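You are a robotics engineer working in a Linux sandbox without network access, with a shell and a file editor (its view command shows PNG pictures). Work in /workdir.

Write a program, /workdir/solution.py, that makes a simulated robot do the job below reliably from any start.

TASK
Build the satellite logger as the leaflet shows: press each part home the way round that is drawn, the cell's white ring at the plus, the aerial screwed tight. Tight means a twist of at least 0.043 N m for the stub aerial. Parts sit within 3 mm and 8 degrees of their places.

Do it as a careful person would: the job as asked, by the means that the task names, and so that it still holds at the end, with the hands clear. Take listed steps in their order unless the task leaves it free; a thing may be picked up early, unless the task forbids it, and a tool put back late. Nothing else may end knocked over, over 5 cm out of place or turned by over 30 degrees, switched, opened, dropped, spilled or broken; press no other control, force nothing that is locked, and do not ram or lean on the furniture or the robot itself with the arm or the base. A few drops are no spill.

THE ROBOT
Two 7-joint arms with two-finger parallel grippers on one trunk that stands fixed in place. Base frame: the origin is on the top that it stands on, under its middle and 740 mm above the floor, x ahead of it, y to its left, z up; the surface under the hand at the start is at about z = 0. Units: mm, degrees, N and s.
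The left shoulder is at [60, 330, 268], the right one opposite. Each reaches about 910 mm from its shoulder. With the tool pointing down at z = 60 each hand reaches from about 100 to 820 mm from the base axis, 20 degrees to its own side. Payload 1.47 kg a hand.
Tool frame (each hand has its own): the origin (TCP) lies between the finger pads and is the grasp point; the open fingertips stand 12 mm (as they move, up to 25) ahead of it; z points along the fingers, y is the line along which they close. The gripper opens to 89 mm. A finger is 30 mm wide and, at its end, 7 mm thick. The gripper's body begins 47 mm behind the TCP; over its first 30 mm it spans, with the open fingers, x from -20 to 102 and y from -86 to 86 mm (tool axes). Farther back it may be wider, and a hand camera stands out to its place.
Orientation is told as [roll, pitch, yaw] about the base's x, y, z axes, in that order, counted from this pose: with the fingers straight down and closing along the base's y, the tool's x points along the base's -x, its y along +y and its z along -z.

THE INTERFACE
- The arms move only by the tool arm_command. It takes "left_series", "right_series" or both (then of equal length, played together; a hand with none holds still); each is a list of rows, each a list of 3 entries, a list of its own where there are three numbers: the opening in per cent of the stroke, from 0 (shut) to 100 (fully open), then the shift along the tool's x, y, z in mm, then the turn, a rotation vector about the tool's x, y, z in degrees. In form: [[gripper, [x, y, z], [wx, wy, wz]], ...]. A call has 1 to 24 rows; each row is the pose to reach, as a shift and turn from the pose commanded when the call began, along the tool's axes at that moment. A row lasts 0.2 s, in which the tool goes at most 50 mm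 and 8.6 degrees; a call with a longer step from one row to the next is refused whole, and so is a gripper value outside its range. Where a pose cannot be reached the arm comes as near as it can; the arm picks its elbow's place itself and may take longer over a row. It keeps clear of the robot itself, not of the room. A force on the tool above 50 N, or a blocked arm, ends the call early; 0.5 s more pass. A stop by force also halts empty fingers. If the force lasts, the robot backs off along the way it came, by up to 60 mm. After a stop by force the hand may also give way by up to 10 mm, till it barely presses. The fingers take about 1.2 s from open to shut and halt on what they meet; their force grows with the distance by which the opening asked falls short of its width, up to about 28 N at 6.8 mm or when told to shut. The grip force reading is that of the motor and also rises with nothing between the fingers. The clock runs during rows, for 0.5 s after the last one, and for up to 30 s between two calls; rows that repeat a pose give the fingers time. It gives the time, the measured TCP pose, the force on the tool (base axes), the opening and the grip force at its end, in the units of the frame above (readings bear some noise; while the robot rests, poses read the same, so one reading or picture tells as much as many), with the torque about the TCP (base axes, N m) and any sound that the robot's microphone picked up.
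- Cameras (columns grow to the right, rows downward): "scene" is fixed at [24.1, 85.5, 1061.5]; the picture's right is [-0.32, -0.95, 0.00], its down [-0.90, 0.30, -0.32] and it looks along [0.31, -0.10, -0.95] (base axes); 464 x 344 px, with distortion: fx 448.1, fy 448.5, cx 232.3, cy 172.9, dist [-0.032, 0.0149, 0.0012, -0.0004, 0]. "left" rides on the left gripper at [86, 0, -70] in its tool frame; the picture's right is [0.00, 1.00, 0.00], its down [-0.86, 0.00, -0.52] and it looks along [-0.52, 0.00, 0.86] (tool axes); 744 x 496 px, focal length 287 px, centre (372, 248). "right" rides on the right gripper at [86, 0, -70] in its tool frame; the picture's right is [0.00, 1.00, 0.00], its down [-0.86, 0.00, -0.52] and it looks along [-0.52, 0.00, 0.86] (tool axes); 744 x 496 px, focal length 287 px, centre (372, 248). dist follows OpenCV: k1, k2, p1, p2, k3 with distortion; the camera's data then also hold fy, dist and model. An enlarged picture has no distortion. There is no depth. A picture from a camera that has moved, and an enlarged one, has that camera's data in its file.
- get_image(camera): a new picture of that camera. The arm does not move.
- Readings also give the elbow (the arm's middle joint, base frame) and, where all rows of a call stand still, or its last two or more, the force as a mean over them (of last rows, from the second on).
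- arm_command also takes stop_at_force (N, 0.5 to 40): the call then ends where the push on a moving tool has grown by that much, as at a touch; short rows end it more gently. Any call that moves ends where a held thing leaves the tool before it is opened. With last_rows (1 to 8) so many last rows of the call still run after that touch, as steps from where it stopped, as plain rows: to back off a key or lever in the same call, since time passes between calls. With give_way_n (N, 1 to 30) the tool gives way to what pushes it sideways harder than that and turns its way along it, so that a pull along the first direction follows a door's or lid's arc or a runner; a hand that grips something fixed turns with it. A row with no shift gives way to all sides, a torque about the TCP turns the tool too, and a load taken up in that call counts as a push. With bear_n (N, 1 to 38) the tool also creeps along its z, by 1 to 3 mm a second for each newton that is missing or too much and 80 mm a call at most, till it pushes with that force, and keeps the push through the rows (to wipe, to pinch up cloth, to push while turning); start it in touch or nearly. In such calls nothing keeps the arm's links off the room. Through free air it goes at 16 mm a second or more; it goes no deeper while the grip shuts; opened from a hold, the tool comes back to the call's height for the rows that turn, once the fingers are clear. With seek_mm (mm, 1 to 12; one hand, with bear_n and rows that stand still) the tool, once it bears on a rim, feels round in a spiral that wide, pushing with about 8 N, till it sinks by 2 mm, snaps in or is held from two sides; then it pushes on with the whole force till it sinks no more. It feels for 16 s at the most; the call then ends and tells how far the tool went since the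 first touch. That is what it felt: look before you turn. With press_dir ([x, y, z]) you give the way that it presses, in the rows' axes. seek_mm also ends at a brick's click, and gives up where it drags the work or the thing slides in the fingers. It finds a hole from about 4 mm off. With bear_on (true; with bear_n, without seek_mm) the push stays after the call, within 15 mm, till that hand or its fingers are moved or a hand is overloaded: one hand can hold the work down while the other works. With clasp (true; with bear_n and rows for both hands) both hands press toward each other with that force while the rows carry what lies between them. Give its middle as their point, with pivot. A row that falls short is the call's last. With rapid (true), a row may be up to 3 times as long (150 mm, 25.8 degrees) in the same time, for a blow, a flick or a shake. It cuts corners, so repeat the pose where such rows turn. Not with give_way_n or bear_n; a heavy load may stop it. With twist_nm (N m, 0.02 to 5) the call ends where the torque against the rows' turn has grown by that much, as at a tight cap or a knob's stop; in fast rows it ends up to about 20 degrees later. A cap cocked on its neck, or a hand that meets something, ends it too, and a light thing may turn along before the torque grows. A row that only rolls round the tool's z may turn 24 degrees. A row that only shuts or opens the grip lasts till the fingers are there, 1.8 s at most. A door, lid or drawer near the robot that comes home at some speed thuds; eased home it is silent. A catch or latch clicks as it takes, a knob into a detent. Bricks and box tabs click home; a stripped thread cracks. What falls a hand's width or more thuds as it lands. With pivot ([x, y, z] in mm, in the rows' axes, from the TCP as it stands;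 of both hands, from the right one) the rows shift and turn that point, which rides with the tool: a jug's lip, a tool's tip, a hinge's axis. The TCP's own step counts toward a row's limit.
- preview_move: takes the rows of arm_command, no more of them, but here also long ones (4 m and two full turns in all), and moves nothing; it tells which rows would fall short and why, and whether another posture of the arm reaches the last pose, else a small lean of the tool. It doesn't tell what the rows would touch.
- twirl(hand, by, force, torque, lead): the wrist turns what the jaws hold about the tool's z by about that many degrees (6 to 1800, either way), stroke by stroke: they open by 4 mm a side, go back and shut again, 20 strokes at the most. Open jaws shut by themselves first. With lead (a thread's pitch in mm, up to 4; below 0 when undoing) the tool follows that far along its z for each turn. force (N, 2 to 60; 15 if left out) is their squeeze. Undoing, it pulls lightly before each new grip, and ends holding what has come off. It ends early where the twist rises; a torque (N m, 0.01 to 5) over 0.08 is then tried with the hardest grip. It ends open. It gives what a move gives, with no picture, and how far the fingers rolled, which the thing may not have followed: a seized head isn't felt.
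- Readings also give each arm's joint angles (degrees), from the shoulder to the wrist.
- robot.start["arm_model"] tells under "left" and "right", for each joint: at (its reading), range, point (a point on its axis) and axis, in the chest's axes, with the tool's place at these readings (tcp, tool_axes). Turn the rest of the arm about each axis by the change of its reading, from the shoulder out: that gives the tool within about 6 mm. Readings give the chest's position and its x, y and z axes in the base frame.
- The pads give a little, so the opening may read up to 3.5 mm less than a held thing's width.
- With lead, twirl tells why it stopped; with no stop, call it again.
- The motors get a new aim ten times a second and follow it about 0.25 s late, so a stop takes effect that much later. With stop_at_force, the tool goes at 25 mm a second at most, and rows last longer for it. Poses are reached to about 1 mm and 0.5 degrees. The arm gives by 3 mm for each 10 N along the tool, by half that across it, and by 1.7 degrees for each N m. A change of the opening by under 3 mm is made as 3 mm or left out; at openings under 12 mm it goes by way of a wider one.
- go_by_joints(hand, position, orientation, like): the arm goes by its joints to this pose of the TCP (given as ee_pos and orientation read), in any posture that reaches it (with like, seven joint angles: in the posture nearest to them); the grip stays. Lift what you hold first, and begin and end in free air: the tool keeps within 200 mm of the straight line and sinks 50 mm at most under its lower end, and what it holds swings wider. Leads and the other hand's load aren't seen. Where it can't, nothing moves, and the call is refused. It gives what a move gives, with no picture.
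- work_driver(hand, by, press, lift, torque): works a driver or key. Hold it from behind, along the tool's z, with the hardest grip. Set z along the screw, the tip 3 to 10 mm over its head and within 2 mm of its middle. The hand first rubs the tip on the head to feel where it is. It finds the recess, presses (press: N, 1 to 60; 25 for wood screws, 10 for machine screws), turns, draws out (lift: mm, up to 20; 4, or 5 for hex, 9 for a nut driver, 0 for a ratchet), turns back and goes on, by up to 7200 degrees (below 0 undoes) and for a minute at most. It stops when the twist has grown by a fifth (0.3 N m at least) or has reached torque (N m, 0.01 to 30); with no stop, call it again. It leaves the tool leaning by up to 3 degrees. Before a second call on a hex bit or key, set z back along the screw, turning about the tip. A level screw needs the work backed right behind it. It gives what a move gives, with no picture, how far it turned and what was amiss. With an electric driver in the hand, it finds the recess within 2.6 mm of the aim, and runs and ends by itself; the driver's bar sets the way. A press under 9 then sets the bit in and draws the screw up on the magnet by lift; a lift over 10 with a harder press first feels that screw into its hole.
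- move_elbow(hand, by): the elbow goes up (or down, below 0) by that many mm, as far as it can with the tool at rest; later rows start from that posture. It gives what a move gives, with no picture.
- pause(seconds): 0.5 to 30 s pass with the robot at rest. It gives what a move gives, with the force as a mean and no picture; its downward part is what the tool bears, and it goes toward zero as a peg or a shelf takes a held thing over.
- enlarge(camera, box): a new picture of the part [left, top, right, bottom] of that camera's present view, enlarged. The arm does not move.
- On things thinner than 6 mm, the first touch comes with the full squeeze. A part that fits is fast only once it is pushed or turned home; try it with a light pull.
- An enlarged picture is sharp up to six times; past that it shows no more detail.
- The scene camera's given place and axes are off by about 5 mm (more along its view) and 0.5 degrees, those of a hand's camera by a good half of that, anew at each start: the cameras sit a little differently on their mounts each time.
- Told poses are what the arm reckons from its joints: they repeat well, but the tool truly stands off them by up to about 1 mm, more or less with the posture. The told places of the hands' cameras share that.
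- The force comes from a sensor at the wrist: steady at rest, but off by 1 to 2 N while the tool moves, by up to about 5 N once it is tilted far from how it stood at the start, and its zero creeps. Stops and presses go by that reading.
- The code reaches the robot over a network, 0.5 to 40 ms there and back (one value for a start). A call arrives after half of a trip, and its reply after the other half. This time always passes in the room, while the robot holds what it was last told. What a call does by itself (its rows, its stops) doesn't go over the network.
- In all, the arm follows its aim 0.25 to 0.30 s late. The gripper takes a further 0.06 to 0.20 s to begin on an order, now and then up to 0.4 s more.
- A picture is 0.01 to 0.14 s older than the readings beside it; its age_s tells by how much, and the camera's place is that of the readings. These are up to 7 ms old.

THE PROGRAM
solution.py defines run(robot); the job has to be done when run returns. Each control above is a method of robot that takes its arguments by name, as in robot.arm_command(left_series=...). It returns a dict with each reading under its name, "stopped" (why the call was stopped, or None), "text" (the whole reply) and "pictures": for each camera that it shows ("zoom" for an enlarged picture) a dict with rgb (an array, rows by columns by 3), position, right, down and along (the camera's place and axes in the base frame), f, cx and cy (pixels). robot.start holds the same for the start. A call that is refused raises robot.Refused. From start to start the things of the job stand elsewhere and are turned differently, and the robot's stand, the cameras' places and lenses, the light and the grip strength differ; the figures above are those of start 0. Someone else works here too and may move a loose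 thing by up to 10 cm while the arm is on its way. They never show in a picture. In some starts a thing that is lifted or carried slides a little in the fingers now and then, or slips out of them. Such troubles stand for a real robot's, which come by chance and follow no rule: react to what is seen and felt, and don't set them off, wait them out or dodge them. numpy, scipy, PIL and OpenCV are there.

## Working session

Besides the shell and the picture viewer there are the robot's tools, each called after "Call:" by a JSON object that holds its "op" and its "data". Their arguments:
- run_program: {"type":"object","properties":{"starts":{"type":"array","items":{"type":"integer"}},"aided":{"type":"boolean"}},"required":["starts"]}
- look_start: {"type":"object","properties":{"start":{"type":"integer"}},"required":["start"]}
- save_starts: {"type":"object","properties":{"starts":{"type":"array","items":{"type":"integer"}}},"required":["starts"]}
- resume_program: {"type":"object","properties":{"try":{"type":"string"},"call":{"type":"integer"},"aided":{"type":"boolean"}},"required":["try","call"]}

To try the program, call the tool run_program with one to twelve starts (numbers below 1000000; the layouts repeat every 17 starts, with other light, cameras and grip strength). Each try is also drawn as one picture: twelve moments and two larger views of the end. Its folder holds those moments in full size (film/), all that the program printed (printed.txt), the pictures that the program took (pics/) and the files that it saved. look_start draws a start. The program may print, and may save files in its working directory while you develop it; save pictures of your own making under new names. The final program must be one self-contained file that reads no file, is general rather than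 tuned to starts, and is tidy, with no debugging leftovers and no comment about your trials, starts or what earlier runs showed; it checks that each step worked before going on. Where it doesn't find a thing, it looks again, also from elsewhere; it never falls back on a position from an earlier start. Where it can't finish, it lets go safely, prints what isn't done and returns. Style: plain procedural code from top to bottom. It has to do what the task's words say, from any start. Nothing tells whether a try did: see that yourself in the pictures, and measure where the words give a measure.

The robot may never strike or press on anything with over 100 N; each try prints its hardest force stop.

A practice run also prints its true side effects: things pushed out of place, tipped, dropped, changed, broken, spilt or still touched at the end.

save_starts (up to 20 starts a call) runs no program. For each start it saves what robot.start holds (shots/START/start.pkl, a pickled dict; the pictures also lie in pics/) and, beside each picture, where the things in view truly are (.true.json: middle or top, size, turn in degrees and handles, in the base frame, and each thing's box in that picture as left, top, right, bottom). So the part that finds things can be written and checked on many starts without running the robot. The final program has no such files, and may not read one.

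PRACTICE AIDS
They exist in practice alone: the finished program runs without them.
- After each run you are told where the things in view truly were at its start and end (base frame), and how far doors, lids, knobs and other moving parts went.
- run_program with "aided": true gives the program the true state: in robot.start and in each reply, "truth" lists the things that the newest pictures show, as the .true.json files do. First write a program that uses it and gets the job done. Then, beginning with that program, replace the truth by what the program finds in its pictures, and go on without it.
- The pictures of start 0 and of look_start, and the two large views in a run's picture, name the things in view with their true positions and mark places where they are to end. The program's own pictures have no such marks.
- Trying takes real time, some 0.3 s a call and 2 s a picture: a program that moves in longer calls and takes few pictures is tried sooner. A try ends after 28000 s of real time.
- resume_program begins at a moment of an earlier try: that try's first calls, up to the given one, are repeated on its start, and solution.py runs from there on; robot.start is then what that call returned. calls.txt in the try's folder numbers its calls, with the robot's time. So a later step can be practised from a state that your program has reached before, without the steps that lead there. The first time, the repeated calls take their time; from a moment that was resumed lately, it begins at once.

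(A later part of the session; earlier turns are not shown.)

```bash
cd /workdir && cat dev/eye.py dev/find.py dev/dbg.py dev/res.py
```

```text
# ---------------------------------------------------------------- looking

CAMERA = frame([86, 0, -70], np.array([[0, -0.8562, -0.5166], [1, 0, 0], [0, -0.5166, 0.8562]]))
FOCAL, PICTURE = 287.3, np.array([744, 496])


def take_picture(hand, point=None, radius=None):
    """A picture of the hand's camera, enlarged round a point if one is given, with the hand's pose and fingers."""
    if point is None:
        picture = call("get_image", camera=hand)["pictures"][hand]
    else:
        local = apply(np.linalg.inv(tool(hand) @ CAMERA @ W.correction[hand]), point)
        half = np.clip(radius * FOCAL / local[2], 42, 248) * np.array([1.5, 1])
        low = np.clip(PICTURE / 2 + FOCAL * local[:2] / local[2] - half, 0, PICTURE - 2 * half)
        picture = call("enlarge", camera=hand, box=np.r_[low, low + 2 * half].astype(int).tolist())["pictures"]["zoom"]
    return dict(picture, hand=hand, fingers=(gripper(round(width(hand))), tool(hand)))


def view_of(picture):
    hand = picture["hand"]
    return make_view(picture, W.correction[hand], W.gain[hand], W.mat, [picture["fingers"]])


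def look(hand, point, radius):
    return view_of(take_picture(hand, point, radius))


def viewpoint(point, yaw, offset):
    """Tool pose, fingers down, that puts a point at an offset from the camera along the tool's axes."""
    R = turn("z", yaw) @ DOWN
    return frame(point - R @ (CAMERA[:3, 3] + offset), R)


def view_cost(hand, T, point):
    """Cost of a viewpoint: the arm's strain, and what stands in the hand's way or in the line of sight."""
    sight = np.linspace(point + 10 * UP, apply(T, CAMERA[:3, 3]), 40)
    index = cells(sight)
    hiding = (W.fixed[index] > sight[:, 2]) | (W.loose[index] > sight[:, 2].clip(point[2] + 55))
    cost = 2 * hiding.any() + 15 * hiding.mean() + 3 * hand_cost(shifted(T, -15 * UP), 89)
    return cost + strain(hand, T) if cost < np.inf else cost


def look_closely(point, radius):
    """Three enlarged views of a place from different sides; each time from other sides than the last."""
    options, best = [], (np.inf,)
    for hand, yaw, height, ahead, aside in product(HANDS, range(0, 360, 30), (200, 260, 330), (0, -0.25), (0, -0.35, 0.35, -0.6, 0.6)):
        offsets = height * (np.array([[-0.09, -0.4, 1], [-0.47, 0, 1], [-0.09, 0.4, 1]]) + [ahead, aside, 0])
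        repeats = sum(np.linalg.norm(point - earlier) < 25 and abs((yaw - side + 180) % 360 - 180) < 70 for earlier, side in W.looks)
        turning = angle_between(tool(hand)[:3, 0], -turn("z", yaw)[:, 0]) / 900 + 0.3 * (hand != W.active)
        options.append((height / 150 - 2 * ahead + 1.5 * abs(aside) + 0.6 * repeats + turning, hand, yaw, offsets))
    for cost, hand, yaw, offsets in sorted(options, key=lambda option: option[0]):
        poses = [viewpoint(point, yaw, offset) for offset in offsets]
        for T in poses:
            cost += view_cost(hand, T, point) / 3 if cost < best[0] else 0
        if cost < best[0]:
            best = cost, hand, yaw, poses
    if best[0] == np.inf:
        raise Trouble("no hand can look at it")
    _, hand, yaw, poses = best
    W.looks.append((point, yaw))
    open_to(hand, 89)
    views = []
    for T in poses:
        travel(hand, T)
        views.append(look(hand, point, radius))
    return views


# ---------------------------------------------------------------- the workplace

def find_mat(views):
    """The mat's rough pose. What is not blue counts little against it, since an arm may stand in between."""
    for view in views:
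        view.maps["mat"] = likeness(view, "mat").clip(-0.15)
    return search(MAT, views, np.array([330.0, 0, 0]), [turn("z", yaw) for yaw in range(-16, 17, 2)], (0,), 5, 260)[0][1]


def survey_pictures():
    """Pictures of the whole table, each half by the hand on its side; each time from other places than the last."""
    pictures, height, offset = [], (240, 275, 215)[W.surveys % 3], (0, 45, -45)[W.surveys % 3]
    for hand in (W.active, other(W.active)):
        if not holds(hand):
            open_to(hand, 89)
        for ahead, aside in ((400, 120), (400, 370), (270, 370), (250, 120)):
            place = [ahead + abs(offset) / 2, W.mat[1, 3] + SIDE[hand] * aside + offset, height]
            poses = [pointing_down(place, yaw) for yaw in (180, 150, 210, 120, 240)]
            for T in [T for T in poses if strain(hand, T) + hand_cost(T, 89) < 3][:1]:
                travel(hand, T)
                pictures.append(take_picture(hand))
    W.surveys += 1
    return pictures


def nearest_views(views, point, count):
    """The views that see a point from nearest by, past the fingers."""
    able = [view for view in views if inside(view, project(view, point)[0], 15) and not blocked(view, point[None], view.blockers)[0]]
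    return sorted(able, key=lambda view: np.linalg.norm(view.pose[:3, 3] - point))[:count]


def find_carrier(views):
    """The carrier's rough pose; once it is known, it is taken to have turned by less than a right angle since."""
    middle = shifted(W.mat, (BOARD_TOP - 1.6) * UP)[:3, 3]
    turns = [R for R in (turn("z", yaw) for yaw in range(0, 360, 5)) if W.carrier is None or R[:, 0] @ W.carrier[:3, 0] > 0]
    views = nearest_views(views, middle, 3)
    score, T = search(CARRIER_ROUGH, views, middle, turns, (0,), 3, 190)[0]
    if score < 6000:
        raise Trouble("the carrier board is not in sight")
    return polish(CARRIER_ROUGH, T, views, (2, 2, 0, 0, 0, 2))


def align_print(view, T, reach):
    """The carrier's pose shifted, by up to reach (mm), so that its white print lies on the view's bright lines."""
    grey, scale = view.rgb.astype(np.float32).mean(2), view.f / project(view, T[:3, 3])[1]
    lines = cv2.GaussianBlur((grey - cv2.GaussianBlur(grey, (0, 0), 2 * scale)).clip(0, 40), (0, 0), 0.7 * scale)
    marks = CARRIER.faces[(CARRIER.colours[CARRIER.faces[:, 7].astype(int)] == "silk") & (CARRIER.faces[:, 5] > 0), :3]
    across = np.arange(-reach, reach + 1.0)
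    shifts = np.array(np.meshgrid(across, across, across[1::2] * 0.7)).reshape(3, -1).T
    pixels = project(view, apply(T, marks) + shifts[:, None])[0]
    return shifted(T, shifts[(sample(lines, pixels) * inside(view, pixels)).sum(1).argmax()])


def calibrate(hand):
    """Correct the place of a hand's camera, and the carrier's pose, from three views of the carrier."""
    middle, views = W.carrier[:3, 3], []
    for yaw in (90, 180, 270):
        travel(hand, viewpoint(middle, bearing(hand, middle) + SIDE[hand] * yaw, [-55, 0, 205]))
        views.append(look(hand, middle, 120))
    seen = [align_print(view, W.carrier, 10) for view in views]

    def errors(values):
        correction, carrier = nudge(np.eye(4), values[:6]), nudge(W.carrier, values[6:])
        gaps = [step_between(carrier, view.told @ correction @ np.linalg.inv(view.pose) @ T) for view, T in zip(views, seen)]
        return np.r_[np.ravel(gaps * np.array([4, 4, 4, 400, 400, 400])), values[:6] / [2.5, 2.5, 6, 0.005, 0.005, 0.005],
                     (carrier[2, 3] - BOARD_TOP) / 0.3, carrier[2, :2] / 0.003]

    for reaches in ((2, 2, 1.5, 1, 1, 0.6), (1.5, 1, 1, 0.6)):
        seen, shares = zip(*(refine(CARRIER, T, [view], reaches, (5, 5, 5, 2, 2, 2)) for view, T in zip(views, seen)))
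        values = least_squares(errors, np.zeros(12), loss="cauchy", f_scale=2).x
        correction, carrier = nudge(np.eye(4), values[:6]), nudge(W.carrier, values[6:])
        seen = [view.pose @ np.linalg.inv(view.told @ correction) @ carrier for view in views]
    if np.median(shares) < 0.45:
        raise Trouble("the carrier board does not show clearly")
    W.correction[hand], W.carrier = correction, carrier
    W.calibrated.append(hand)


def sight_carrier(view, blockers):
    """Note the carrier's pose as one view shows it; tells whether it is about where it was."""
    blockers = blockers + [(part, W.carrier @ seat) for part, seat in W.seated]
    T, share = max((refine(CARRIER, start, [view], (2, 2, 1.5, 1, 0.6, 0.6), (2, 2, 0.7, 0.1, 0.1, 1), blockers=blockers)
                    for start in (W.carrier, align_print(view, W.carrier, 8))), key=lambda result: result[1])
    log('carrier', sb(W.carrier, T), share)
    if share > 0.42:
        ray = view.pose[:3, 2] / view.pose[2, 2]
        W.carrier = frame(T[:3, 3] + ray * (BOARD_TOP - T[2, 3]), turn("z", np.degrees(np.arctan2(T[1, 0], T[0, 0]))))
    return share > 0.42


def find_leaflet(views):
    """The pose of the middle of the leaflet's foot, by the nearest long, dark line behind the mat."""
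    area = window(apply(W.mat, [180, 0, 0]), 380)
    lines = 0
    for view in views:
        grey = view.rgb.astype(np.float32).mean(2)
        lines += from_above(view, (cv2.GaussianBlur(grey, (0, 0), 2) - cv2.GaussianBlur(grey, (0, 0), 0.7)).clip(-6, 6), area, 0)
    trials = np.array(list(product(range(152, 205), range(-120, 121, 20), np.arange(-4, 4.1, 0.5))))
    poses = [W.mat @ frame([ahead, aside, 0], turn("z", yaw)) for ahead, aside, yaw in trials]
    spots = np.array([apply(T, np.outer(np.arange(-205, 206, 5), [0, 1, 0])) for T in poses]) - GRID[area][0, 0]
    strengths = sample(lines, spots[..., 1::-1]).mean(1)
    return poses[np.argmax(strengths / strengths.max() - 0.02 * trials[:, 0])]


def survey():
    """Look over the table and map it anew; the first time, also calibrate the cameras."""
    pictures, W.views, W.taken = survey_pictures(), [], []
    if W.carrier is None:
        W.gain = {hand: white_balance([picture["rgb"] for picture in pictures if picture["hand"] == hand]) for hand in HANDS}
        W.mat = find_mat([view_of(picture) for picture in pictures])
    seen = find_carrier([view_of(picture) for picture in pictures])
    if W.carrier is None or np.linalg.norm(step_between(W.carrier, seen) * [1, 1, 0, 0, 0, 120]) > 7:
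        W.carrier = seen
    map_fixed_things()
    for hand in (W.active, other(W.active)):
        if hand not in W.calibrated:
            calibrate(hand)
    W.mat = refine(MAT, W.mat, [view_of(picture) for picture in pictures], (16, 12, 8, 5, 3, 2), (30, 30, 0.01, 0.01, 0.01, 5),
                   blockers=[(CARRIER_FOOT, W.carrier)])[0]
    W.views = [view_of(picture) for picture in pictures]
    W.leaflet = find_leaflet(W.views)
    map_fixed_things()
    map_cloth(W.views, window(W.mat[:3, 3], 620))
    map_low_things(W.views, window(W.mat[:3, 3], 620), 4)
    for place in sightings(PARTS["aerial"], False)[:1]:
        W.loose[window(place, 8)] = place[2] + 32
    log('survey', W.mat[:3, 3], W.carrier[:3, 3], W.leaflet[:3, 3])


# ---------------------------------------------------------------- finding the parts

def over_floor(view, image, area, height):
    """What an image of the view shows at a height above the table, the mat or the carrier, cell by cell."""
    return sum((W.floor[area] == level) * from_above(view, image, area, level + height) for level in (0, MAT_TOP, BOARD_TOP))


def cue(part, view, area):
    """Map of how much the view stands out in the part's colours; for the knob, of its dark top in a bright ring."""
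    contrast = ((cv2.absdiff(view.balanced, cv2.medianBlur(view.balanced, 55)).max(-1) - np.float32(15)) / 25).clip(0, 1)
    for model, T in [(CARRIER_FITTINGS, np.eye(4))] + W.seated:
        contrast[silhouette(model, W.carrier @ T, view, 1.5)] = 0
    colours = set(part.colours) - {"black", "slate", "glass", "olive", "metal", "gold"} or {"black"}
    found = over_floor(view, contrast * np.max([likeness(view, colour) for colour in colours], axis=0).clip(0.25), area, 7)
    if part.name == "knob":
        grey = over_floor(view, view.rgb[..., 1].astype(np.float32), area, 16)
        ring = cv2.circle(np.zeros((15, 15), np.uint8), (7, 7), 7, 1)
        found += grown((cv2.erode(grown(grey, 1), ring) - grown(grey, 3)).clip(0, 30), 4) / 10
    return found


def spots(part):
    """The places where the wide views show most cues of the part, each with its merit, the best first."""
    area, total, weight = window(W.mat[:3, 3], 620), 0, 1e-9
    for view in W.views:
        seen = over_floor(view, 1 - silhouette(*view.blockers[0], view, 3).astype(np.float32), area, 7) > 0.99
        nearness = seen * (400 / np.linalg.norm(GRID[area] - view.pose[:3, 3], axis=-1)) ** 8
        total, weight = total + nearness * cue(part, view, area), weight + nearness
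    level = (W.fixed[area] <= MAT_TOP) | (W.floor[area] > MAT_TOP)
    merit = cv2.GaussianBlur((total / weight * level * (weight > 1e-2)).astype(np.float32), (0, 0), 5)
    peaks = (merit == grown(merit, 12)) & (merit > 0.05) & (GRID[area][..., 0] > 0)
    found = zip(GRID[area][peaks] + W.floor[area][peaks][:, None] * UP, merit[peaks])
    return sorted((spot for spot in found if not emptied(spot[0])), key=lambda spot: -spot[1])


def rotations(part, step):
    """Orientations in which a part may lie, about step degrees apart."""
    slants = np.arange(0, 181, 1.5 * step)
    tilts = [turn("y", slant) for slant in slants]
    if not part.round:
        tilts += [turn(axis, sign * slant) for axis, sign in (("y", -1), ("x", 1), ("x", -1)) for slant in slants[1:-1]]
    return [turn("z", yaw) @ R for R in tilts for yaw in range(0, 1 if part.round and abs(R[2, 2]) > 0.99 else 360, step)]


def forms(part, step):
    """The models that the part may show as, each with its orientations."""
    return [(part, rotations(part, step))] + [(AERIAL_IN_CUP, [np.eye(3)])] * (part.name == "aerial")


def colour_share(model, T, views):
    """How much (-1 to 1) of what the views should show of the model has its colours."""
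    area = np.mean([sum(areas.sum() for _, _, areas in visible_faces(model, T, view)) for view in views])
    return agreement(model, [T], views)[0] / max(area, 1)


def rough_fits(part, place, merit):
    """How well the part fits into the wide views near a place, and where; the knob is too small and plain for that."""
    views = nearest_views(W.views, place + 10 * UP, 3)
    if part.name == "knob":
        yield merit, place + part.middle
    for model, turns in forms(part, 30) if len(views) > 1 and part.name != "knob" else ():
        T = search(model.rough, views, place, turns, (0, 6), 2, min(0.7 * part.size, 26))[0][1]
        T, share = refine(model.rough, polish(model.rough, T, views, (2, 2, 2, 10, 10, 10), 4), views, (3, 2.5, 2), (2, 2, 2, 6, 6, 6))
        yield share + (colour_share(model.rough, T, views) + merit) / 4, apply(T, part.middle)


def sightings(part, on_carrier):
    """The places, on the carrier or off it, where the wide views show something like the part, the likeliest first."""
    hints, places = [hint for hint in spots(part) if (hint[0][2] > MAT_TOP) == on_carrier], []
    found = [entry for hint in hints[:6 if on_carrier else 16] for entry in rough_fits(part, *hint)]
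    for view in W.views:
        view.maps.clear()
    for _, place in sorted(found, key=lambda entry: -entry[0]):
        if not emptied(place) and not mounted(place) and all(np.linalg.norm(place - earlier) > 15 for earlier in places):
            places.append(place)
    return places


def emptied(place):
    """Whether a part has been taken from the place since the wide views were made."""
    return any(np.linalg.norm((place - middle)[:2]) < 14 for middle in W.taken)


def mounted(place):
    """Whether the place is the middle of a part that is already in its seat."""
    return any(np.linalg.norm(place - apply(W.carrier @ seat, part.middle)) < 6 for part, seat in W.seated)


def difference(part, A, B):
    """How far (mm) the part's corners lie apart in two poses, at the most; a round part is taken by its axis."""
    points = np.outer(part.hull[:, 2], UP) if part.round else part.hull
    return np.linalg.norm(apply(A, points) - apply(B, points), axis=1).max()


def fit(part, views, place):
    """The pose of the part near a place on the floor that explains the views best, and the share of its edges that they show."""
    results = []
    for model, turns in forms(part, 15):
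        picks = []
        for _, T in search(model.rough, views, place, turns, (0, 5, 10), 1.6, np.clip(0.6 * part.size, 12, 26)):
            if len(picks) < 8 and all(difference(part, T, pick) > 9 for pick in picks):
                picks.append(T)
        for T in picks:
            T = polish(model.rough, T, views, (1.5, 1.5, 2, 8, 8, 6))
            for reaches in ((2, 2, 1.5, 1.2), (1.2, 1, 0.7, 0.6)):
                T, share = refine(model, T, views, reaches, (2, 2, 2, 6, 6, 6))
            results.append((share + colour_share(model, T, views), T, share))
    return max(results, key=lambda result: result[0])[1:]


def inspect(part, place):
    """Look closely at a place and map it; the part's pose if it lies there."""
    ground = np.r_[place[:2], W.floor[cells(place)]]
    views = look_closely(ground + 10 * UP, 50)
    P, share = fit(part, views, ground)
    log('inspect', part.name, place, apply(P, part.middle), 'share', share, colour_share(part, P, views), 'tilt', angle_between(P[:3, 2], UP))
    if share < 0.52 or share + colour_share(part, P, views) / 2 < 0.65 or mounted(apply(P, part.middle)):
        return None
    W.loose[window(apply(P, part.middle), 12)] = 0
    map_low_things(views, window(ground, 45), 2, [(part, P)])
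    W.taken.append(apply(P, part.middle))
    return P


def places_to_look(part, last_seen):
    """Where the part was last, or else where it seems to be; after that the table is looked over again and again."""
    yield from sightings(part, False)[:4] if last_seen is None else [last_seen]
    for count in (2, 3, 5):
        survey()
        for on_carrier in (False, True):
            yield from sightings(part, on_carrier)[:count]


def find(part, last_seen):
    for place in places_to_look(part, last_seen):
        P = inspect(part, place)
        if P is not None:
            return P
    raise Lost("it is nowhere to be seen")
import pickle, time
np.set_printoptions(suppress=True, precision=2, linewidth=200)
NCALL = [0]
PICS = []
def log(*a):
    _print('[%d %.0f]' % (NCALL[0], W.readings.get('t', 0)), *[np.round(x, 2) if isinstance(x, (float, np.floating)) else x for x in a], flush=True, file=LOG)
_print = print
LOG = open('log.txt', 'w')
def print(*a):
    log('PRINT', *a)
    if 'trying again' not in str(a): _print(*a)
def st(h): return 'p %s f %s tq %s w %.1f' % (np.round(tool(h)[:3, 3], 1), np.round(force(h), 1), W.readings[h + '_wrist_torque'], width(h))
def sb(A, B): return np.round(step_between(A, B) * [1, 1, 1, 57.3, 57.3, 57.3], 1)
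def extra(r): return ' | '.join(l for l in r['text'].split('\n') if not l.startswith(('left_', 'right_', 'chest', 't:', 'stops so far', 'left joints', 'right joints')))
_call = call
LAST = []
def call(name, **a):
    try: r = _call(name, **a)
    except W.robot.Refused as e:
        log('   REFUSED', name, str(e)[:400], {k: np.round(v, 0) for k, v in a.items() if k in ('position', 'like')}, joints(a.get('hand', W.active)))
        raise
    NCALL[0] += 1
    e = extra(r) if 'pictures' not in r or not r['pictures'] else ''
    if e or r.get('stopped'): log('   !', name, str(r.get('stopped'))[:110], e[:200] if not r.get('stopped') else '')
    LAST[:] = r.get('truth') or LAST
    return r
_take = take_picture
def take_picture(hand, point=None, radius=None):
    p = _take(hand, point, radius)
    PICS.append(dict({k: v for k, v in p.items() if k not in ('fingers', 'rgb')}, tool=tool(hand), width=width(hand), call=NCALL[0], point=point, truth=[t for t in LAST if 'shirt' not in t['name']], label=getattr(W, 'label', None),
                     jpg=cv2.imencode('.png', p['rgb'])[1]))
    return p
def dump():
    import resource, os
    log('memory', resource.getrusage(resource.RUSAGE_SELF).ru_maxrss // 1024, 'cpu', time.process_time(), os.cpu_count())
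    state = {k: v for k, v in vars(W).items() if k in ('mat', 'carrier', 'leaflet', 'correction', 'gain', 'active', 'opening')}
    state['seated'] = [(p.name, s) for p, s in W.seated]
    state['loose'] = getattr(W, 'loose', np.zeros(1)).astype(np.uint8)
    pickle.dump((state, PICS), open('dump.pkl', 'wb'))

def restore_state(robot):
    W.robot, W.readings, W.snapped = robot, dict(robot.start), False
    vars(W).update(STATE); W.loose = np.zeros(CELLS, np.float32); W.failed, W.looks, W.taken = [], [], []
    W.seated = [(PARTS[n], s) for n, s, _ in STEPS[:DONE]]
    W.calibrated, W.surveys = list(HANDS), 0
    W.opening = {h: width(h) for h in HANDS}
    W.active = min(HANDS, key=lambda h: -np.linalg.norm(tool(h)[:3, 3] - parking_pose(h)[:3, 3]))
    map_fixed_things()
    W.barred = {h: [] for h in HANDS}; W.parked = {h: limbs(h, posture(h, parking_pose(h))) for h in HANDS}

def get_ready(robot):
    restore_state(robot)
    survey()
```

```bash
cd /workdir && cat dev/vis.py; cat dev/off.py
```

```text
# ---------------------------------------------------------------- solid models

def box(colour, x, y, width, depth, low, high, rim=None, sides=4, taper=1.0):
    """An upright box; rim is the colour of its sides where that differs."""
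    return SimpleNamespace(colour=colour, rim=rim or colour, sides=sides, taper=taper,
                           middle=np.array([x, y, (low + high) / 2]), half=np.array([width, depth, high - low]) / 2)


def rod(colour, x, y, diameter, low, high, rim=None, taper=1.0):
    return box(colour, x, y, diameter, diameter, low, high, rim, 24, taper)


def corners_of(solid):
    """The lower and the upper corners of a solid."""
    angles = np.arange(solid.sides) * 2 * np.pi / solid.sides
    ring = np.array([[1, -1], [1, 1], [-1, 1], [-1, -1]]) if solid.sides == 4 else np.c_[np.cos(angles), np.sin(angles)]
    return [solid.middle + solid.half * np.c_[ring * scale, np.full(solid.sides, z)] for scale, z in ((1, -1), (solid.taper, 1))]


def unit(vectors):
    return vectors / (np.linalg.norm(vectors, axis=-1, keepdims=True) + 1e-12)


def spread(length, spacing):
    count = max(1, int(round(length / spacing)))
    return (np.arange(count) + 0.5) / count


def build(solids, spacing):
    """A model: the planes of each solid, and sample points along the edges and on the faces.

    An edge row holds the point, the direction, the normals of both faces and their colour numbers.
    A face row holds the point, the normal, the area and the colour number.
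    """
    planes, edges, faces = [], [], []
    for index, solid in enumerate(solids):
        cap, rim, height = 2 * index, 2 * index + 1, 2 * solid.half[2]
        lower, upper = corners_of(solid)
        normals = unit(np.cross(np.roll(lower, -1, axis=0) - lower, upper - lower))
        planes.append((np.vstack([normals, UP, -UP]), np.r_[(normals * lower).sum(1), upper[0, 2], -lower[0, 2]] - 0.01))
        for k, normal in enumerate(normals):
            following = (k + 1) % solid.sides
            for ring, out in ((upper, UP), (lower, -UP)):
                run = ring[following] - ring[k]
                edges += [np.r_[ring[k] + t * run, unit(run), normal, out, rim, cap] for t in spread(np.linalg.norm(run), spacing)]
            if height > 1:
                rise, length = upper[k] - lower[k], np.linalg.norm(run)
                edges += [np.r_[lower[k] + t * rise, unit(rise), normal, normals[k - 1], rim, rim] for t in spread(height, spacing)]
                spots = [lower[k] + t * rise + s * run * (1 + t * (solid.taper - 1))
                         for s in spread(length, 2 * spacing) for t in spread(height, 2 * spacing)]
                faces += [np.r_[spot, normal, length * height / len(spots), rim] for spot in spots]
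        xs, ys = (2 * spread(2 * half, 2 * spacing) - 1 for half in solid.half[:2])
        for scale, z in ((1, -1), (solid.taper, 1)):
            area = 4 * solid.half[0] * solid.half[1] * scale ** 2 / len(xs) / len(ys)
            faces += [np.r_[solid.middle + solid.half * (x * scale, y * scale, z), z * UP, area, cap]
                      for x in xs for y in ys if solid.sides == 4 or np.hypot(x, y) < 1]
    corners = np.vstack([ring for solid in solids for ring in corners_of(solid)])
    model = SimpleNamespace(solids=solids, planes=planes, edges=np.array(edges), faces=np.array(faces),
                            colours=np.array([(solid.colour, solid.rim) for solid in solids]).ravel(),
                            hull=corners[ConvexHull(corners).vertices])
    model.faces = model.faces[~hidden(model, model.faces[:, :3], model.faces[:, :3] + 0.3 * model.faces[:, 3:6])]
    return model


def hidden(model, points, eye):
    """Which of the points a solid of the model hides from the eye."""
    result = np.zeros(len(points), bool)
    for normal, offset in model.planes:
        rate = (eye - points) @ normal.T
        rate[np.abs(rate) < 1e-9] = 1e-9
        t = (offset - points @ normal.T) / rate
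        enter = np.where(rate < 0, t, 0).max(1).clip(0)
        result |= np.where(rate > 0, t, 1).min(1).clip(None, 1) > enter
    return result


# ---------------------------------------------------------------- pictures

def project(view, points):
    """Array positions (column, row) and depths of points in the base frame."""
    local = (points - view.pose[:3, 3]) @ view.pose[:3, :3]
    depth = np.maximum(local[..., 2], 1e-3)
    return view.f * local[..., :2] / depth[..., None] + view.centre, depth


def inside(view, pixels, margin=0):
    rows, columns = view.rgb.shape[:2]
    return (pixels >= margin).all(-1) & (pixels[..., 0] <= columns - 1 - margin) & (pixels[..., 1] <= rows - 1 - margin)


def sample(image, pixels, mode=cv2.INTER_LINEAR):
    return cv2.remap(image, pixels.astype(np.float32), None, mode, borderMode=cv2.BORDER_REPLICATE)


def blocked(view, points, blockers):
    """Which of the points other things (pairs of model and pose) hide in the view."""
    result = np.zeros(len(points), bool)
    for model, T in blockers:
        back = np.linalg.inv(T)
        result |= hidden(model, apply(back, points), apply(back, view.pose[:3, 3]))
    return result


def edge_offsets(model, T, view, reach, blockers):
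    """How far the picture's edges lie from the outlines of the model's colours, in mm across the view."""
    eye = apply(np.linalg.inv(T), view.pose[:3, 3])
    edges = model.edges
    first, second = (((eye - edges[:, :3]) * edges[:, k:k + 3]).sum(1) > 0 for k in (6, 9))
    colours = model.colours[edges[:, 12:14].astype(int)]
    pixels, depth = project(view, apply(T, edges[:, :3]))
    keep = (first != second) | (first & (colours[:, 0] != colours[:, 1]))
    keep &= inside(view, pixels, 3 + reach * view.f / np.median(depth))
    keep[keep] = ~hidden(model, edges[keep, :3], eye) & ~blocked(view, apply(T, edges[keep, :3]), view.blockers + blockers)
    if not keep.any():
        return None
    edges, second, colours = edges[keep], second[keep], np.where(second, colours[:, 1], colours[:, 0])[keep]
    normals = unit(np.cross(edges[:, 3:6], eye - edges[:, :3]))
    outward = (normals * np.where(second[:, None], edges[:, 6:9], edges[:, 9:12])).sum(1)
    normals = (normals * np.sign(outward)[:, None]) @ T[:3, :3].T
    points, steps = apply(T, edges[:, :3]), np.linspace(-1.25, 1.25, 31) * reach
    lines = points[:, None] + steps[:, None] * normals[:, None]
    pixels = project(view, lines)[0]
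    way = unit(pixels[:, -1:] - pixels[:, :1])
    slope = sample(view.slopes[0], pixels) * way[..., :1] + sample(view.slopes[1], pixels) * way[..., 1:]
    strength, fitting = np.sqrt((slope ** 2).mean(2)), np.ones(lines.shape[:2])
    for colour in set(colours):
        rows, aside = colours == colour, 0.6 * normals[colours == colour, None]
        if colour in SHADE:
            strength[rows] = (-SHADE[colour] * slope[rows].mean(2)).clip(0)
        else:
            fitting[rows] += (lookup(view, colour, lines[rows] - aside) - lookup(view, colour, lines[rows] + aside)).clip(-0.7)
    left, peak, right = strength[:, :-2], strength[:, 1:-1], strength[:, 2:]
    merit = np.sqrt(peak) * ((peak > left) & (peak >= right)) * (fitting * np.exp(-(steps / reach) ** 2))[:, 1:-1]
    rows, best = np.arange(len(edges)), merit.argmax(1)
    left, peak, right = left[rows, best], peak[rows, best], right[rows, best]
    fine = (right - left) / np.maximum(2 * (2 * peak - left - right), 1e-6)
    offsets = steps[1:-1][best] + fine.clip(-0.5, 0.5) * (steps[1] - steps[0])
    weights = (merit.max(1) > 0) * peak ** 2 / (peak ** 2 + 9)
    return SimpleNamespace(edges=edges, points=points, normals=normals, offsets=offsets, weights=weights)


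def moved(T, step, axes):
    """T shifted, and turned about its own origin, along the given axes."""
    return frame(T[:3, 3] + axes @ step[:3], Rotation.from_rotvec(axes @ step[3:6]).as_matrix() @ T[:3, :3])


def refine(model, T, views, reaches, freedom=(20, 20, 20, 30, 30, 30), axes=np.eye(3), blockers=(), prior=None):
    """Pose at which the model's outlines lie on the edges in the views, and the share of them that do.

    freedom is how far (mm, degrees) the pose is expected to differ from the prior along the axes.
    All outlines may also swell or shrink a little together, and each of several views may shift
    a little by itself, as the arm's readings do.
    """
    prior = T if prior is None else prior
    stiffness = 1 / np.r_[freedom[:3], np.radians(freedom[3:]), 0.06, [0.3 if len(views) > 1 else 1e-3] * 3 * len(views)] ** 2
    drift, share = np.zeros((len(views), 3)), 0.0
    for reach in reaches:
        blocks, offsets, weights = [], [], []
        for k, view in enumerate(views):
            found = edge_offsets(model, shifted(T, drift[k]), view, reach, list(blockers))
            if found:
                block = np.zeros((len(found.offsets), len(stiffness)))
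                block[:, :3] = found.normals @ axes
                block[:, 3:6] = np.cross(found.points - T[:3, 3], found.normals) @ axes
                block[:, 6] = 1
                block[:, 7 + 3 * k:10 + 3 * k] = found.normals
                blocks.append(block)
                offsets.append(found.offsets)
                weights.append(found.weights)
        if not blocks:
            return T, 0.0
        J, offsets, weights = np.vstack(blocks), np.concatenate(offsets), np.concatenate(weights)
        spin = Rotation.from_matrix(T[:3, :3] @ prior[:3, :3].T).as_rotvec()
        so_far = np.r_[(T[:3, 3] - prior[:3, 3]) @ axes, spin @ axes, 0, drift.ravel()]
        step = np.zeros(len(stiffness))
        for width in (0.7, 0.5, 0.35, 0.25, 0.25):
            w = weights / (1 + ((offsets - J @ step) / (width * reach)) ** 2) ** 2 / max(0.4, reach / 2) ** 2
            step = np.linalg.solve((J.T * w) @ J + np.diag(stiffness), (J.T * w) @ offsets - stiffness * so_far)
        T, drift = moved(T, step, axes), drift + step[7:].reshape(-1, 3)
        share = float(np.mean(weights * (np.abs(offsets - J @ step) < 0.4 * reach)))
    return T, share


SHADE = {"white": 1, "silk": 1, "black": -1, "slate": -1}
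PALETTE = {"mat": (125, 145, 158), "table": (175, 171, 160), "navy": (8, 26, 48), "cloth": (35, 85, 135),
           "green": (35, 125, 55), "teal": (35, 122, 84), "red": (150, 18, 4), "purple": (90, 22, 122),
           "blue": (12, 72, 145), "yellow": (140, 110, 4), "gold": (210, 170, 40), "brown": (62, 52, 36),
           "black": (24, 19, 13), "olive": (85, 75, 30), "grey": (55, 48, 42), "slate": (80, 77, 74),
           "metal": (200, 196, 188), "cream": (215, 205, 185), "white": (200, 195, 180)}


def colour_tables():
    """For each colour, how much (-1 to 1) a pixel value speaks for it: over the table, over either, over the mat."""
    density = {}
    for name, rgb in PALETTE.items():
        matt = name in ("mat", "table")
        shade, glare = np.meshgrid(np.linspace(0.3, 1.5, 49), np.r_[0, np.geomspace(0.002, 0.02 if matt else 0.35, 30)])
        weight = (np.exp(-((shade - 1.05) / 0.36) ** 2) + 0.04 if matt else np.exp(-((shade - 0.95) / 0.45) ** 2)) * np.where(glare == 0, 25, 1)
        pixels = 255 * ((shade[..., None] * rgb / 255) ** 2.2 + glare[..., None]).clip(0, 0.999) ** (1 / 2.2)
        counts = np.histogramdd(pixels.reshape(-1, 3), 43, [(0, 258)] * 3, weights=weight.ravel())[0]
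        density[name] = gaussian_filter(counts / counts.sum(), 0.9 if matt else 1.3).ravel()
    for name in ("teal", "brown", "blue"):
        density[name] = 0.65 * density[name] + 0.25 * density["metal"] + 0.05 * (density["gold"] + density["black"])
    density["olive"] = 0.8 * density["olive"] + 0.1 * (density["table"] + density["black"])
    density["glass"] = 0.6 * density["black"] + 0.2 * (density["grey"] + density["metal"])
    density["slate"] += density["black"]
    anything = 1 / 43 ** 3
    floor = np.array([share * density["mat"] + (1 - share) * density["table"] for share in (0.02, 0.5, 0.98)])
    tables = {"floor": np.tanh(np.log((floor + 0.01 * anything) / (2 * anything + 0.5 * density["black"])))}
    for name, own in density.items():
        rest = 0.15 * anything + sum(0.08 * density[other] for other in ("black", "navy", "cloth") if other != name)
        rest = rest + (floor if name != "mat" else 0 * floor + density["table"] + anything)
        tables[name] = (own - rest) / (own + rest)
    tables["mirror"] = -0.5 * tables["black"].clip(0)
    return {name: table.astype(np.float32).ravel() for name, table in tables.items()}


TABLES = colour_tables()


def white_balance(images):
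    """Gains that bring the table and the mat in these images to their colours; under any cast the mat is bluer by a fixed step."""
    pixels = np.vstack([image[::6, ::6].reshape(-1, 3) for image in images]).astype(float)
    pixels = pixels[(pixels.min(1) > 50) & (pixels.max(1) < 250)]
    blueness = np.log(pixels[:, 2] / pixels[:, 0])
    groups = ([np.abs(blueness - level - step) < 0.05 for step in (0, 0.32)] for level in np.arange(-0.9, 0.7, 0.01))
    table, mat = max(groups, key=lambda pair: pair[0].sum() * pair[1].sum())
    ratio = np.vstack([PALETTE["table"] / pixels[table], PALETTE["mat"] / pixels[mat]])
    return np.median(ratio / ratio[:, 1:2], axis=0) * np.median(ratio[:, 1])


def make_view(picture, correction=np.eye(4), gain=1.0, mat=None, blockers=()):
    """A picture with its camera's corrected pose, its gradients and the colour bin of each pixel."""
    axes = np.c_[picture["right"], picture["down"], picture["along"]]
    told = frame(picture["position"], Rotation.from_matrix(axes).as_matrix())
    smooth = cv2.GaussianBlur(picture["rgb"].astype(np.float32), (0, 0), 0.9)
    view = SimpleNamespace(rgb=picture["rgb"], f=picture["f"], centre=np.array([picture["cx"], picture["cy"]]) - 0.5,
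                           told=told, pose=told @ correction, blockers=list(blockers), maps={},
                           slopes=[cv2.Sobel(smooth, -1, dx, 1 - dx, scale=1 / 8) for dx in (1, 0)])
    ground = 1
    if mat is not None:
        rows, columns = np.indices(smooth.shape[:2])
        rays = np.dstack([columns - view.centre[0], rows - view.centre[1], 0 * rows + view.f]) @ view.pose[:3, :3].T
        spots = view.pose[:3, 3] + rays * (view.pose[2, 3] - MAT_TOP / 2) / np.maximum(-rays[..., 2:], 1)
        ground = np.digitize(within_mat(mat, spots), (-6, 6))
    view.balanced = (smooth * gain).clip(0, 255).astype(np.uint8)
    view.bins = (view.balanced // 6 @ np.array([43 * 43, 43, 1]) + ground * 43 ** 3).astype(np.int32)
    return view


def within_mat(mat, points):
    """How far (mm) the points lie inside the mat's outline."""
    return (np.array(MAT_SIZE) / 2 - np.abs(apply(np.linalg.inv(mat), points)[..., :2])).min(-1)


def likeness(view, colour):
    """Image of how much each pixel speaks for the colour."""
    if colour not in view.maps:
        view.maps[colour] = TABLES[colour][view.bins]
    return view.maps[colour]


def lookup(view, colour, points):
    """The likeness at the places of a 2-D array of points; 0 outside the picture."""
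    pixels = project(view, points)[0].clip(-9, 2000).astype(np.float32)
    return cv2.remap(likeness(view, colour), pixels, None, cv2.INTER_LINEAR)


# ---------------------------------------------------------------- finding a model's pose

def visible_faces(model, T, view):
    """For each colour, the model's face points that the view shows and the areas that they cover in it."""
    eye = apply(np.linalg.inv(T), view.pose[:3, 3])
    faces = model.faces[model.faces[:, 3:6] @ eye > 0]
    faces = faces[~hidden(model, faces[:, :3], eye) & ~blocked(view, apply(T, faces[:, :3]), view.blockers)]
    colours = model.colours[faces[:, 7].astype(int)]
    areas = faces[:, 6] * (faces[:, 3:6] @ eye) / np.linalg.norm(eye)
    return [(colour, faces[colours == colour], areas[colours == colour]) for colour in sorted(set(colours) & set(TABLES))]


def agreement(model, poses, views):
    """For each of some poses near the first, the area (mm2) of the model whose colours the views confirm."""
    poses, score = np.array(poses), np.zeros(len(poses))
    for view in views:
        sight = unit(np.einsum("kji,kj->ki", poses[:, :3, :3], view.pose[:3, 3] - poses[:, :3, 3]))
        for colour, faces, _ in visible_faces(model, poses[0], view):
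            points = faces[:, :3] @ poses[:, :3, :3].transpose(0, 2, 1) + poses[:, None, :3, 3]
            score += (lookup(view, colour, points) * (sight @ faces[:, 3:6].T).clip(0)) @ faces[:, 6]
    return score / len(views)


def search(model, views, place, rotations, lifts, cell, radius):
    """For each rotation, the best pose of the model standing within radius of a place; the best come first."""
    size = next_fast_len(int(2 * (radius + np.ptp(model.hull, axis=0).max() * 0.7) / cell), real=True)
    plane = place[2] + np.mean(lifts) + np.ptp(model.hull[:, 2]) / 2
    steps = ((np.arange(3 * size) - 1) / 3 - size // 2) * cell
    grid = np.dstack(np.broadcast_arrays(place[0] + steps[:, None], place[1] + steps[None], plane))
    spectra = [{colour: rfft2(cv2.resize(lookup(view, colour, grid), (size, size), interpolation=cv2.INTER_AREA))
                for colour in set(model.colours) & set(TABLES)} for view in views]
    waves = np.dstack(np.meshgrid(np.fft.fftfreq(size), np.fft.rfftfreq(size), indexing="ij"))
    rays = np.array([(place[0], place[1], plane) - view.pose[:3, 3] for view in views])
    parallax = np.array([[np.exp(-2j * np.pi * waves @ ray[:2] / ray[2] * lift / cell) for ray in rays] for lift in lifts])
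    shifts = (np.arange(size) - size // 2) * cell
    outside = np.hypot(shifts[:, None], shifts[None]) > radius
    found = []
    for R in rotations:
        hull = model.hull @ R.T
        T = frame(place - np.r_[hull[:, :2].mean(0), hull[:, 2].min()], R)
        products = np.zeros(parallax.shape[1:], complex)
        for product, view, spectrum in zip(products, views, spectra):
            eye = view.pose[:3, 3]
            for colour, faces, areas in visible_faces(model, T, view):
                ray = apply(T, faces[:, :3]) - eye
                cells = np.round((eye[:2] + ray[:, :2] * (plane - eye[2]) / ray[:, 2:] - place[:2]) / cell).astype(int) % size
                product += spectrum[colour] * rfft2(np.bincount(cells @ [size, 1], areas, size * size).reshape(size, size)).conj()
        scores = np.where(outside, -np.inf, irfft2((parallax * products).sum(1), (size, size)))
        k, i, j = np.unravel_index(scores.argmax(), scores.shape)
        found.append((scores.max() / len(views), shifted(T, [shifts[i], shifts[j], lifts[k]])))
    return sorted(found, key=lambda entry: -entry[0])


def polish(model, T, views, scatter, rounds=6):
    """The pose near T whose colours agree best, by rounds of random trials; scatter is in mm and degrees."""
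    random, scatter = np.random.default_rng(0), np.r_[scatter[:3], np.radians(scatter[3:])]
    for _ in range(rounds):
        steps = random.normal(size=(120, 6)) * scatter
        steps[0] = 0
        poses = np.tile(T, (len(steps), 1, 1))
        poses[:, :3, :3] = Rotation.from_rotvec(steps[:, 3:]).as_matrix() @ T[:3, :3]
        poses[:, :3, 3] += steps[:, :3]
        best = steps[np.argsort(-agreement(model, poses, views))[:12]]
        T, scatter = moved(T, best.mean(0), np.eye(3)), 0.3 * scatter + 0.7 * np.sqrt((best ** 2).mean(0))
    return T
import sys; sys.path.insert(0,'/workdir/dev')
import numpy as np, cv2
import pickle, time
from scipy.spatial import ConvexHull
from sheet import sheet, rect, gam
np.set_printoptions(suppress=True, precision=2, linewidth=170)
def load(*names):
    for n in names: exec(open(f'/workdir/dev/{n}.py').read(), globals())
def cam(view): return dict(position=view.pose[:3,3], right=view.pose[:3,0], down=view.pose[:3,1], along=view.pose[:3,2], f=view.f, cx=view.centre[0], cy=view.centre[1], rgb=view.rgb)
def overlay(model,T,view,reach=0.5,crop=None,g=0.7,blockers=()):
    im=gam(view.rgb,g).copy(); f=edge_offsets(model,T,view,reach,list(blockers))
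    s=1
    if crop:
        c,d=project(view,T[:3,3]+T[:3,:3]@model.hull.mean(0)); r=crop*view.f/d; s=200/r
        M=np.array([[s,0,200-s*c[0]],[0,s,200-s*c[1]]]); im=cv2.warpAffine(im,M,(400,400),flags=cv2.INTER_CUBIC)
    if f:
        px=project(view,f.points)[0]
        if crop: px=px*s+M[:,2]
        for p,o,w in zip(px,f.offsets,f.weights):
            cv2.circle(im,(int(p[0]*16),int(p[1]*16)),16,(0,255,0) if w>0.4 and abs(o)<0.2 else (255,0,0),-1,cv2.LINE_AA,4)
    return im
def fit_dims(solids, obs, spacing, reach, free, stiff=0.5, drift=0.4, blockers=()):
    """obs: list of [T, views, drift]; free: dict solid index -> string of which among 'xywdlh' may change"""
    model=build(solids,spacing); P=6*len(solids); H=np.eye(P)/stiff**2; g=np.zeros(P)
    mask=np.array([c in free.get(i,'') for i in range(len(solids)) for c in 'xywdlh'])
    res=[]
    for ob in obs:
        T,views=ob[0],ob[1]; n=6+3*len(views); rows=[];o=[];w=[]
        if len(ob)<3: ob.append(np.zeros((len(views),3)))
        for k,v in enumerate(views):
            f=edge_offsets(model,shifted(T,ob[2][k]),v,reach,list(blockers))
            if not f: continue
            B=np.zeros((len(f.offsets),n+P)); B[:,:3]=f.normals; B[:,3:6]=np.cross(f.points-T[:3,3],f.normals); B[:,6+3*k:9+3*k]=f.normals
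            nl=f.normals@T[:3,:3]
            for r,(e,m) in enumerate(zip(f.edges,nl)):
                i=int(e[12])//2; s=solids[i]; a=(e[:3]-s.middle)/s.half
                B[r,n+6*i:n+6*i+6]=[m[0],m[1],m[0]*a[0]/2,m[1]*a[1]/2,m[2]*(1-a[2])/2,m[2]*(1+a[2])/2]
                if s.half[2]<0.3: B[r,n+6*i+4:n+6*i+6]=[0,m[2]]
                if s.sides>4: B[r,n+6*i+2]+=B[r,n+6*i+3]; B[r,n+6*i+3]=0
            rows.append(B);o.append(f.offsets);w.append(f.weights)
        if not rows: continue
        B=np.vstack(rows); B[:,n:]*=mask; o=np.concatenate(o); w=np.concatenate(w)/(1+(o/(0.45*reach))**2)**2/0.3**2
        A=(B.T*w)@B; b=(B.T*w)@o
        A[:n,:n]+=np.diag(np.r_[[1e-3]*6,[1/drift**2 if len(views)>1 else 1e6]*(n-6)]); b[6:n]-=ob[2].ravel()/drift**2
        Ai=np.linalg.inv(A[:n,:n]); H+=A[n:,n:]-A[n:,:n]@Ai@A[:n,n:]; g+=b[n:]-A[n:,:n]@Ai@b[:n]
        res.append((ob,Ai,A[:n,n:],b[:n]))
    d=np.linalg.solve(H,g)
    for ob,Ai,C,b in res:
        st=Ai@(b-C@d); ob[0]=moved(ob[0],st,np.eye(3)); ob[2]=ob[2]+st[6:].reshape(-1,3)
    for s,e in zip(solids,d.reshape(-1,6)):
        if s.half[2]<0.3: e[4]=e[5]
        if s.sides>4: e[3]=e[2]
        s.middle=s.middle+[e[0],e[1],(e[4]+e[5])/2]; s.half=s.half+[e[2]/2,e[3]/2,(e[5]-e[4])/2]
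    return np.abs(d).max()
def show(solids,idx=None):
    for i,s in enumerate(solids):
        if idx is None or i in idx: print(i,s.colour,'rod' if s.sides>4 else 'box',np.round([s.middle[0],s.middle[1],2*s.half[0],2*s.half[1],s.middle[2]-s.half[2],s.middle[2]+s.half[2]],2))
def restore(run,start):
    state,pics=pickle.load(open(f'/workdir/runs/{run}_start{start}/dump.pkl','rb'))
    W.robot=SimpleNamespace(start=pickle.load(open(f'/workdir/shots/{start%17}/start.pkl','rb'))); W.readings=dict(W.robot.start)
    vars(W).update(state); W.loose=W.loose.astype(np.float32); W.seated=[]; W.failed=[]; W.looks=[]; W.taken=[]; W.shifts=0; map_fixed_things(); W.barred={h:[] for h in HANDS}; W.parked={h:limbs(h,posture(h,parking_pose(h))) for h in HANDS}
    for p in pics: p['rgb']=cv2.imdecode(p['jpg'],1); p['fingers']=(gripper(round(p['width'])),p['tool'])
    return pics
def ALL(*more): load('kin','vis','models','world','mot','plan','eye',*more)
def heat(area=None):
    area=area or np.s_[230:830,int(W.mat[1,3]+950-620):int(W.mat[1,3]+950+560)]
    return cv2.applyColorMap((np.sqrt(np.maximum(W.loose,W.fixed*(W.fixed>8))[area]/170).clip(0,1)*255).astype(np.uint8)[::-1,::-1],cv2.COLORMAP_TURBO)[...,::-1]
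```

```bash
cd /workdir; for s in 58 59 61 62 65; do echo == $s; grep -E "enter (terminal|knob)" runs/038_start$s/log.txt | cut -c1-120; done
```

```text
== 58
[144 226] enter terminal (0, 0) early -6.66 left -1.11 True
[219 333] enter terminal (0, 0) early -1.39 left 4.08 False
[233 345] enter terminal (0, 0) early -1.6 left 3.88 False
[243 354] enter terminal (1.3, 0) early -0.27 left 5.87 False
[252 360] enter terminal (-1.3, 0) early -1.53 left 5.26 False
[264 370] enter terminal (0, 1.3) early 0.95 left 7.7 False
[281 383] enter terminal (0, -1.3) early -0.53 left 0.44 True
[915 1261] enter knob (0, 0) early -0.24 left -1.55 True
== 59
[161 247] enter terminal (0, 0) early -5.58 left -0.16 True
[287 431] enter terminal (0, 0) early -1.03 left 4.58 False
[298 440] enter terminal (0, 0) early -1.62 left 4.28 False
[311 449] enter terminal (1.3, 0) early -0.68 left 4.87 False
[328 462] enter terminal (-1.3, 0) early -1.72 left -0.42 True
[1105 1538] enter knob (0, 0) early -8.4 left -1.59 True
== 61
[140 220] enter terminal (0, 0) early -1.4 left -0.13 True
[214 327] enter terminal (0, 0) early -1.1 left -0.05 True
[953 1352] enter knob (0, 0) early 0.37 left -4.09 False
== 62
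[109 174] enter terminal (0, 0) early -0.66 left 4.48 False
[122 184] enter terminal (0, 0) early -0.39 left 6.17 False
[135 194] enter terminal (1.3, 0) early -0.18 left 5.95 False
[148 204] enter terminal (-1.3, 0) early 0.07 left 6.88 False
[158 211] enter terminal (0, 1.3) early 0.35 left 6.68 False
[174 223] enter terminal (0, -1.3) early -5.72 left 0.43 True
[310 422] enter terminal (0, 0) early -1.45 left 0.03 True
[805 1095] enter knob (0, 0) early -0.3 left 8.83 False
[818 1105] enter knob (0, 0) early -0.55 left 6.95 False
[831 1115] enter knob (1.3, 0) early 1.09 left 10.09 False
[849 1129] enter knob (-1.3, 0) early -9.95 left -4.46 True
== 65
[138 218] enter terminal (0, 0) early -1.08 left 5.58 False
[151 228] enter terminal (0, 0) early 0.12 left 6.95 False
[168 242] enter terminal (1.3, 0) early 0.44 left 3.24 False
[290 408] enter terminal (0, 0) early -1.36 left 4.52 False
[303 419] enter terminal (0, 0) early -1.48 left 3.21 False
[944 1295] enter knob (0, 0) early -7.78 left -0.54 True
```

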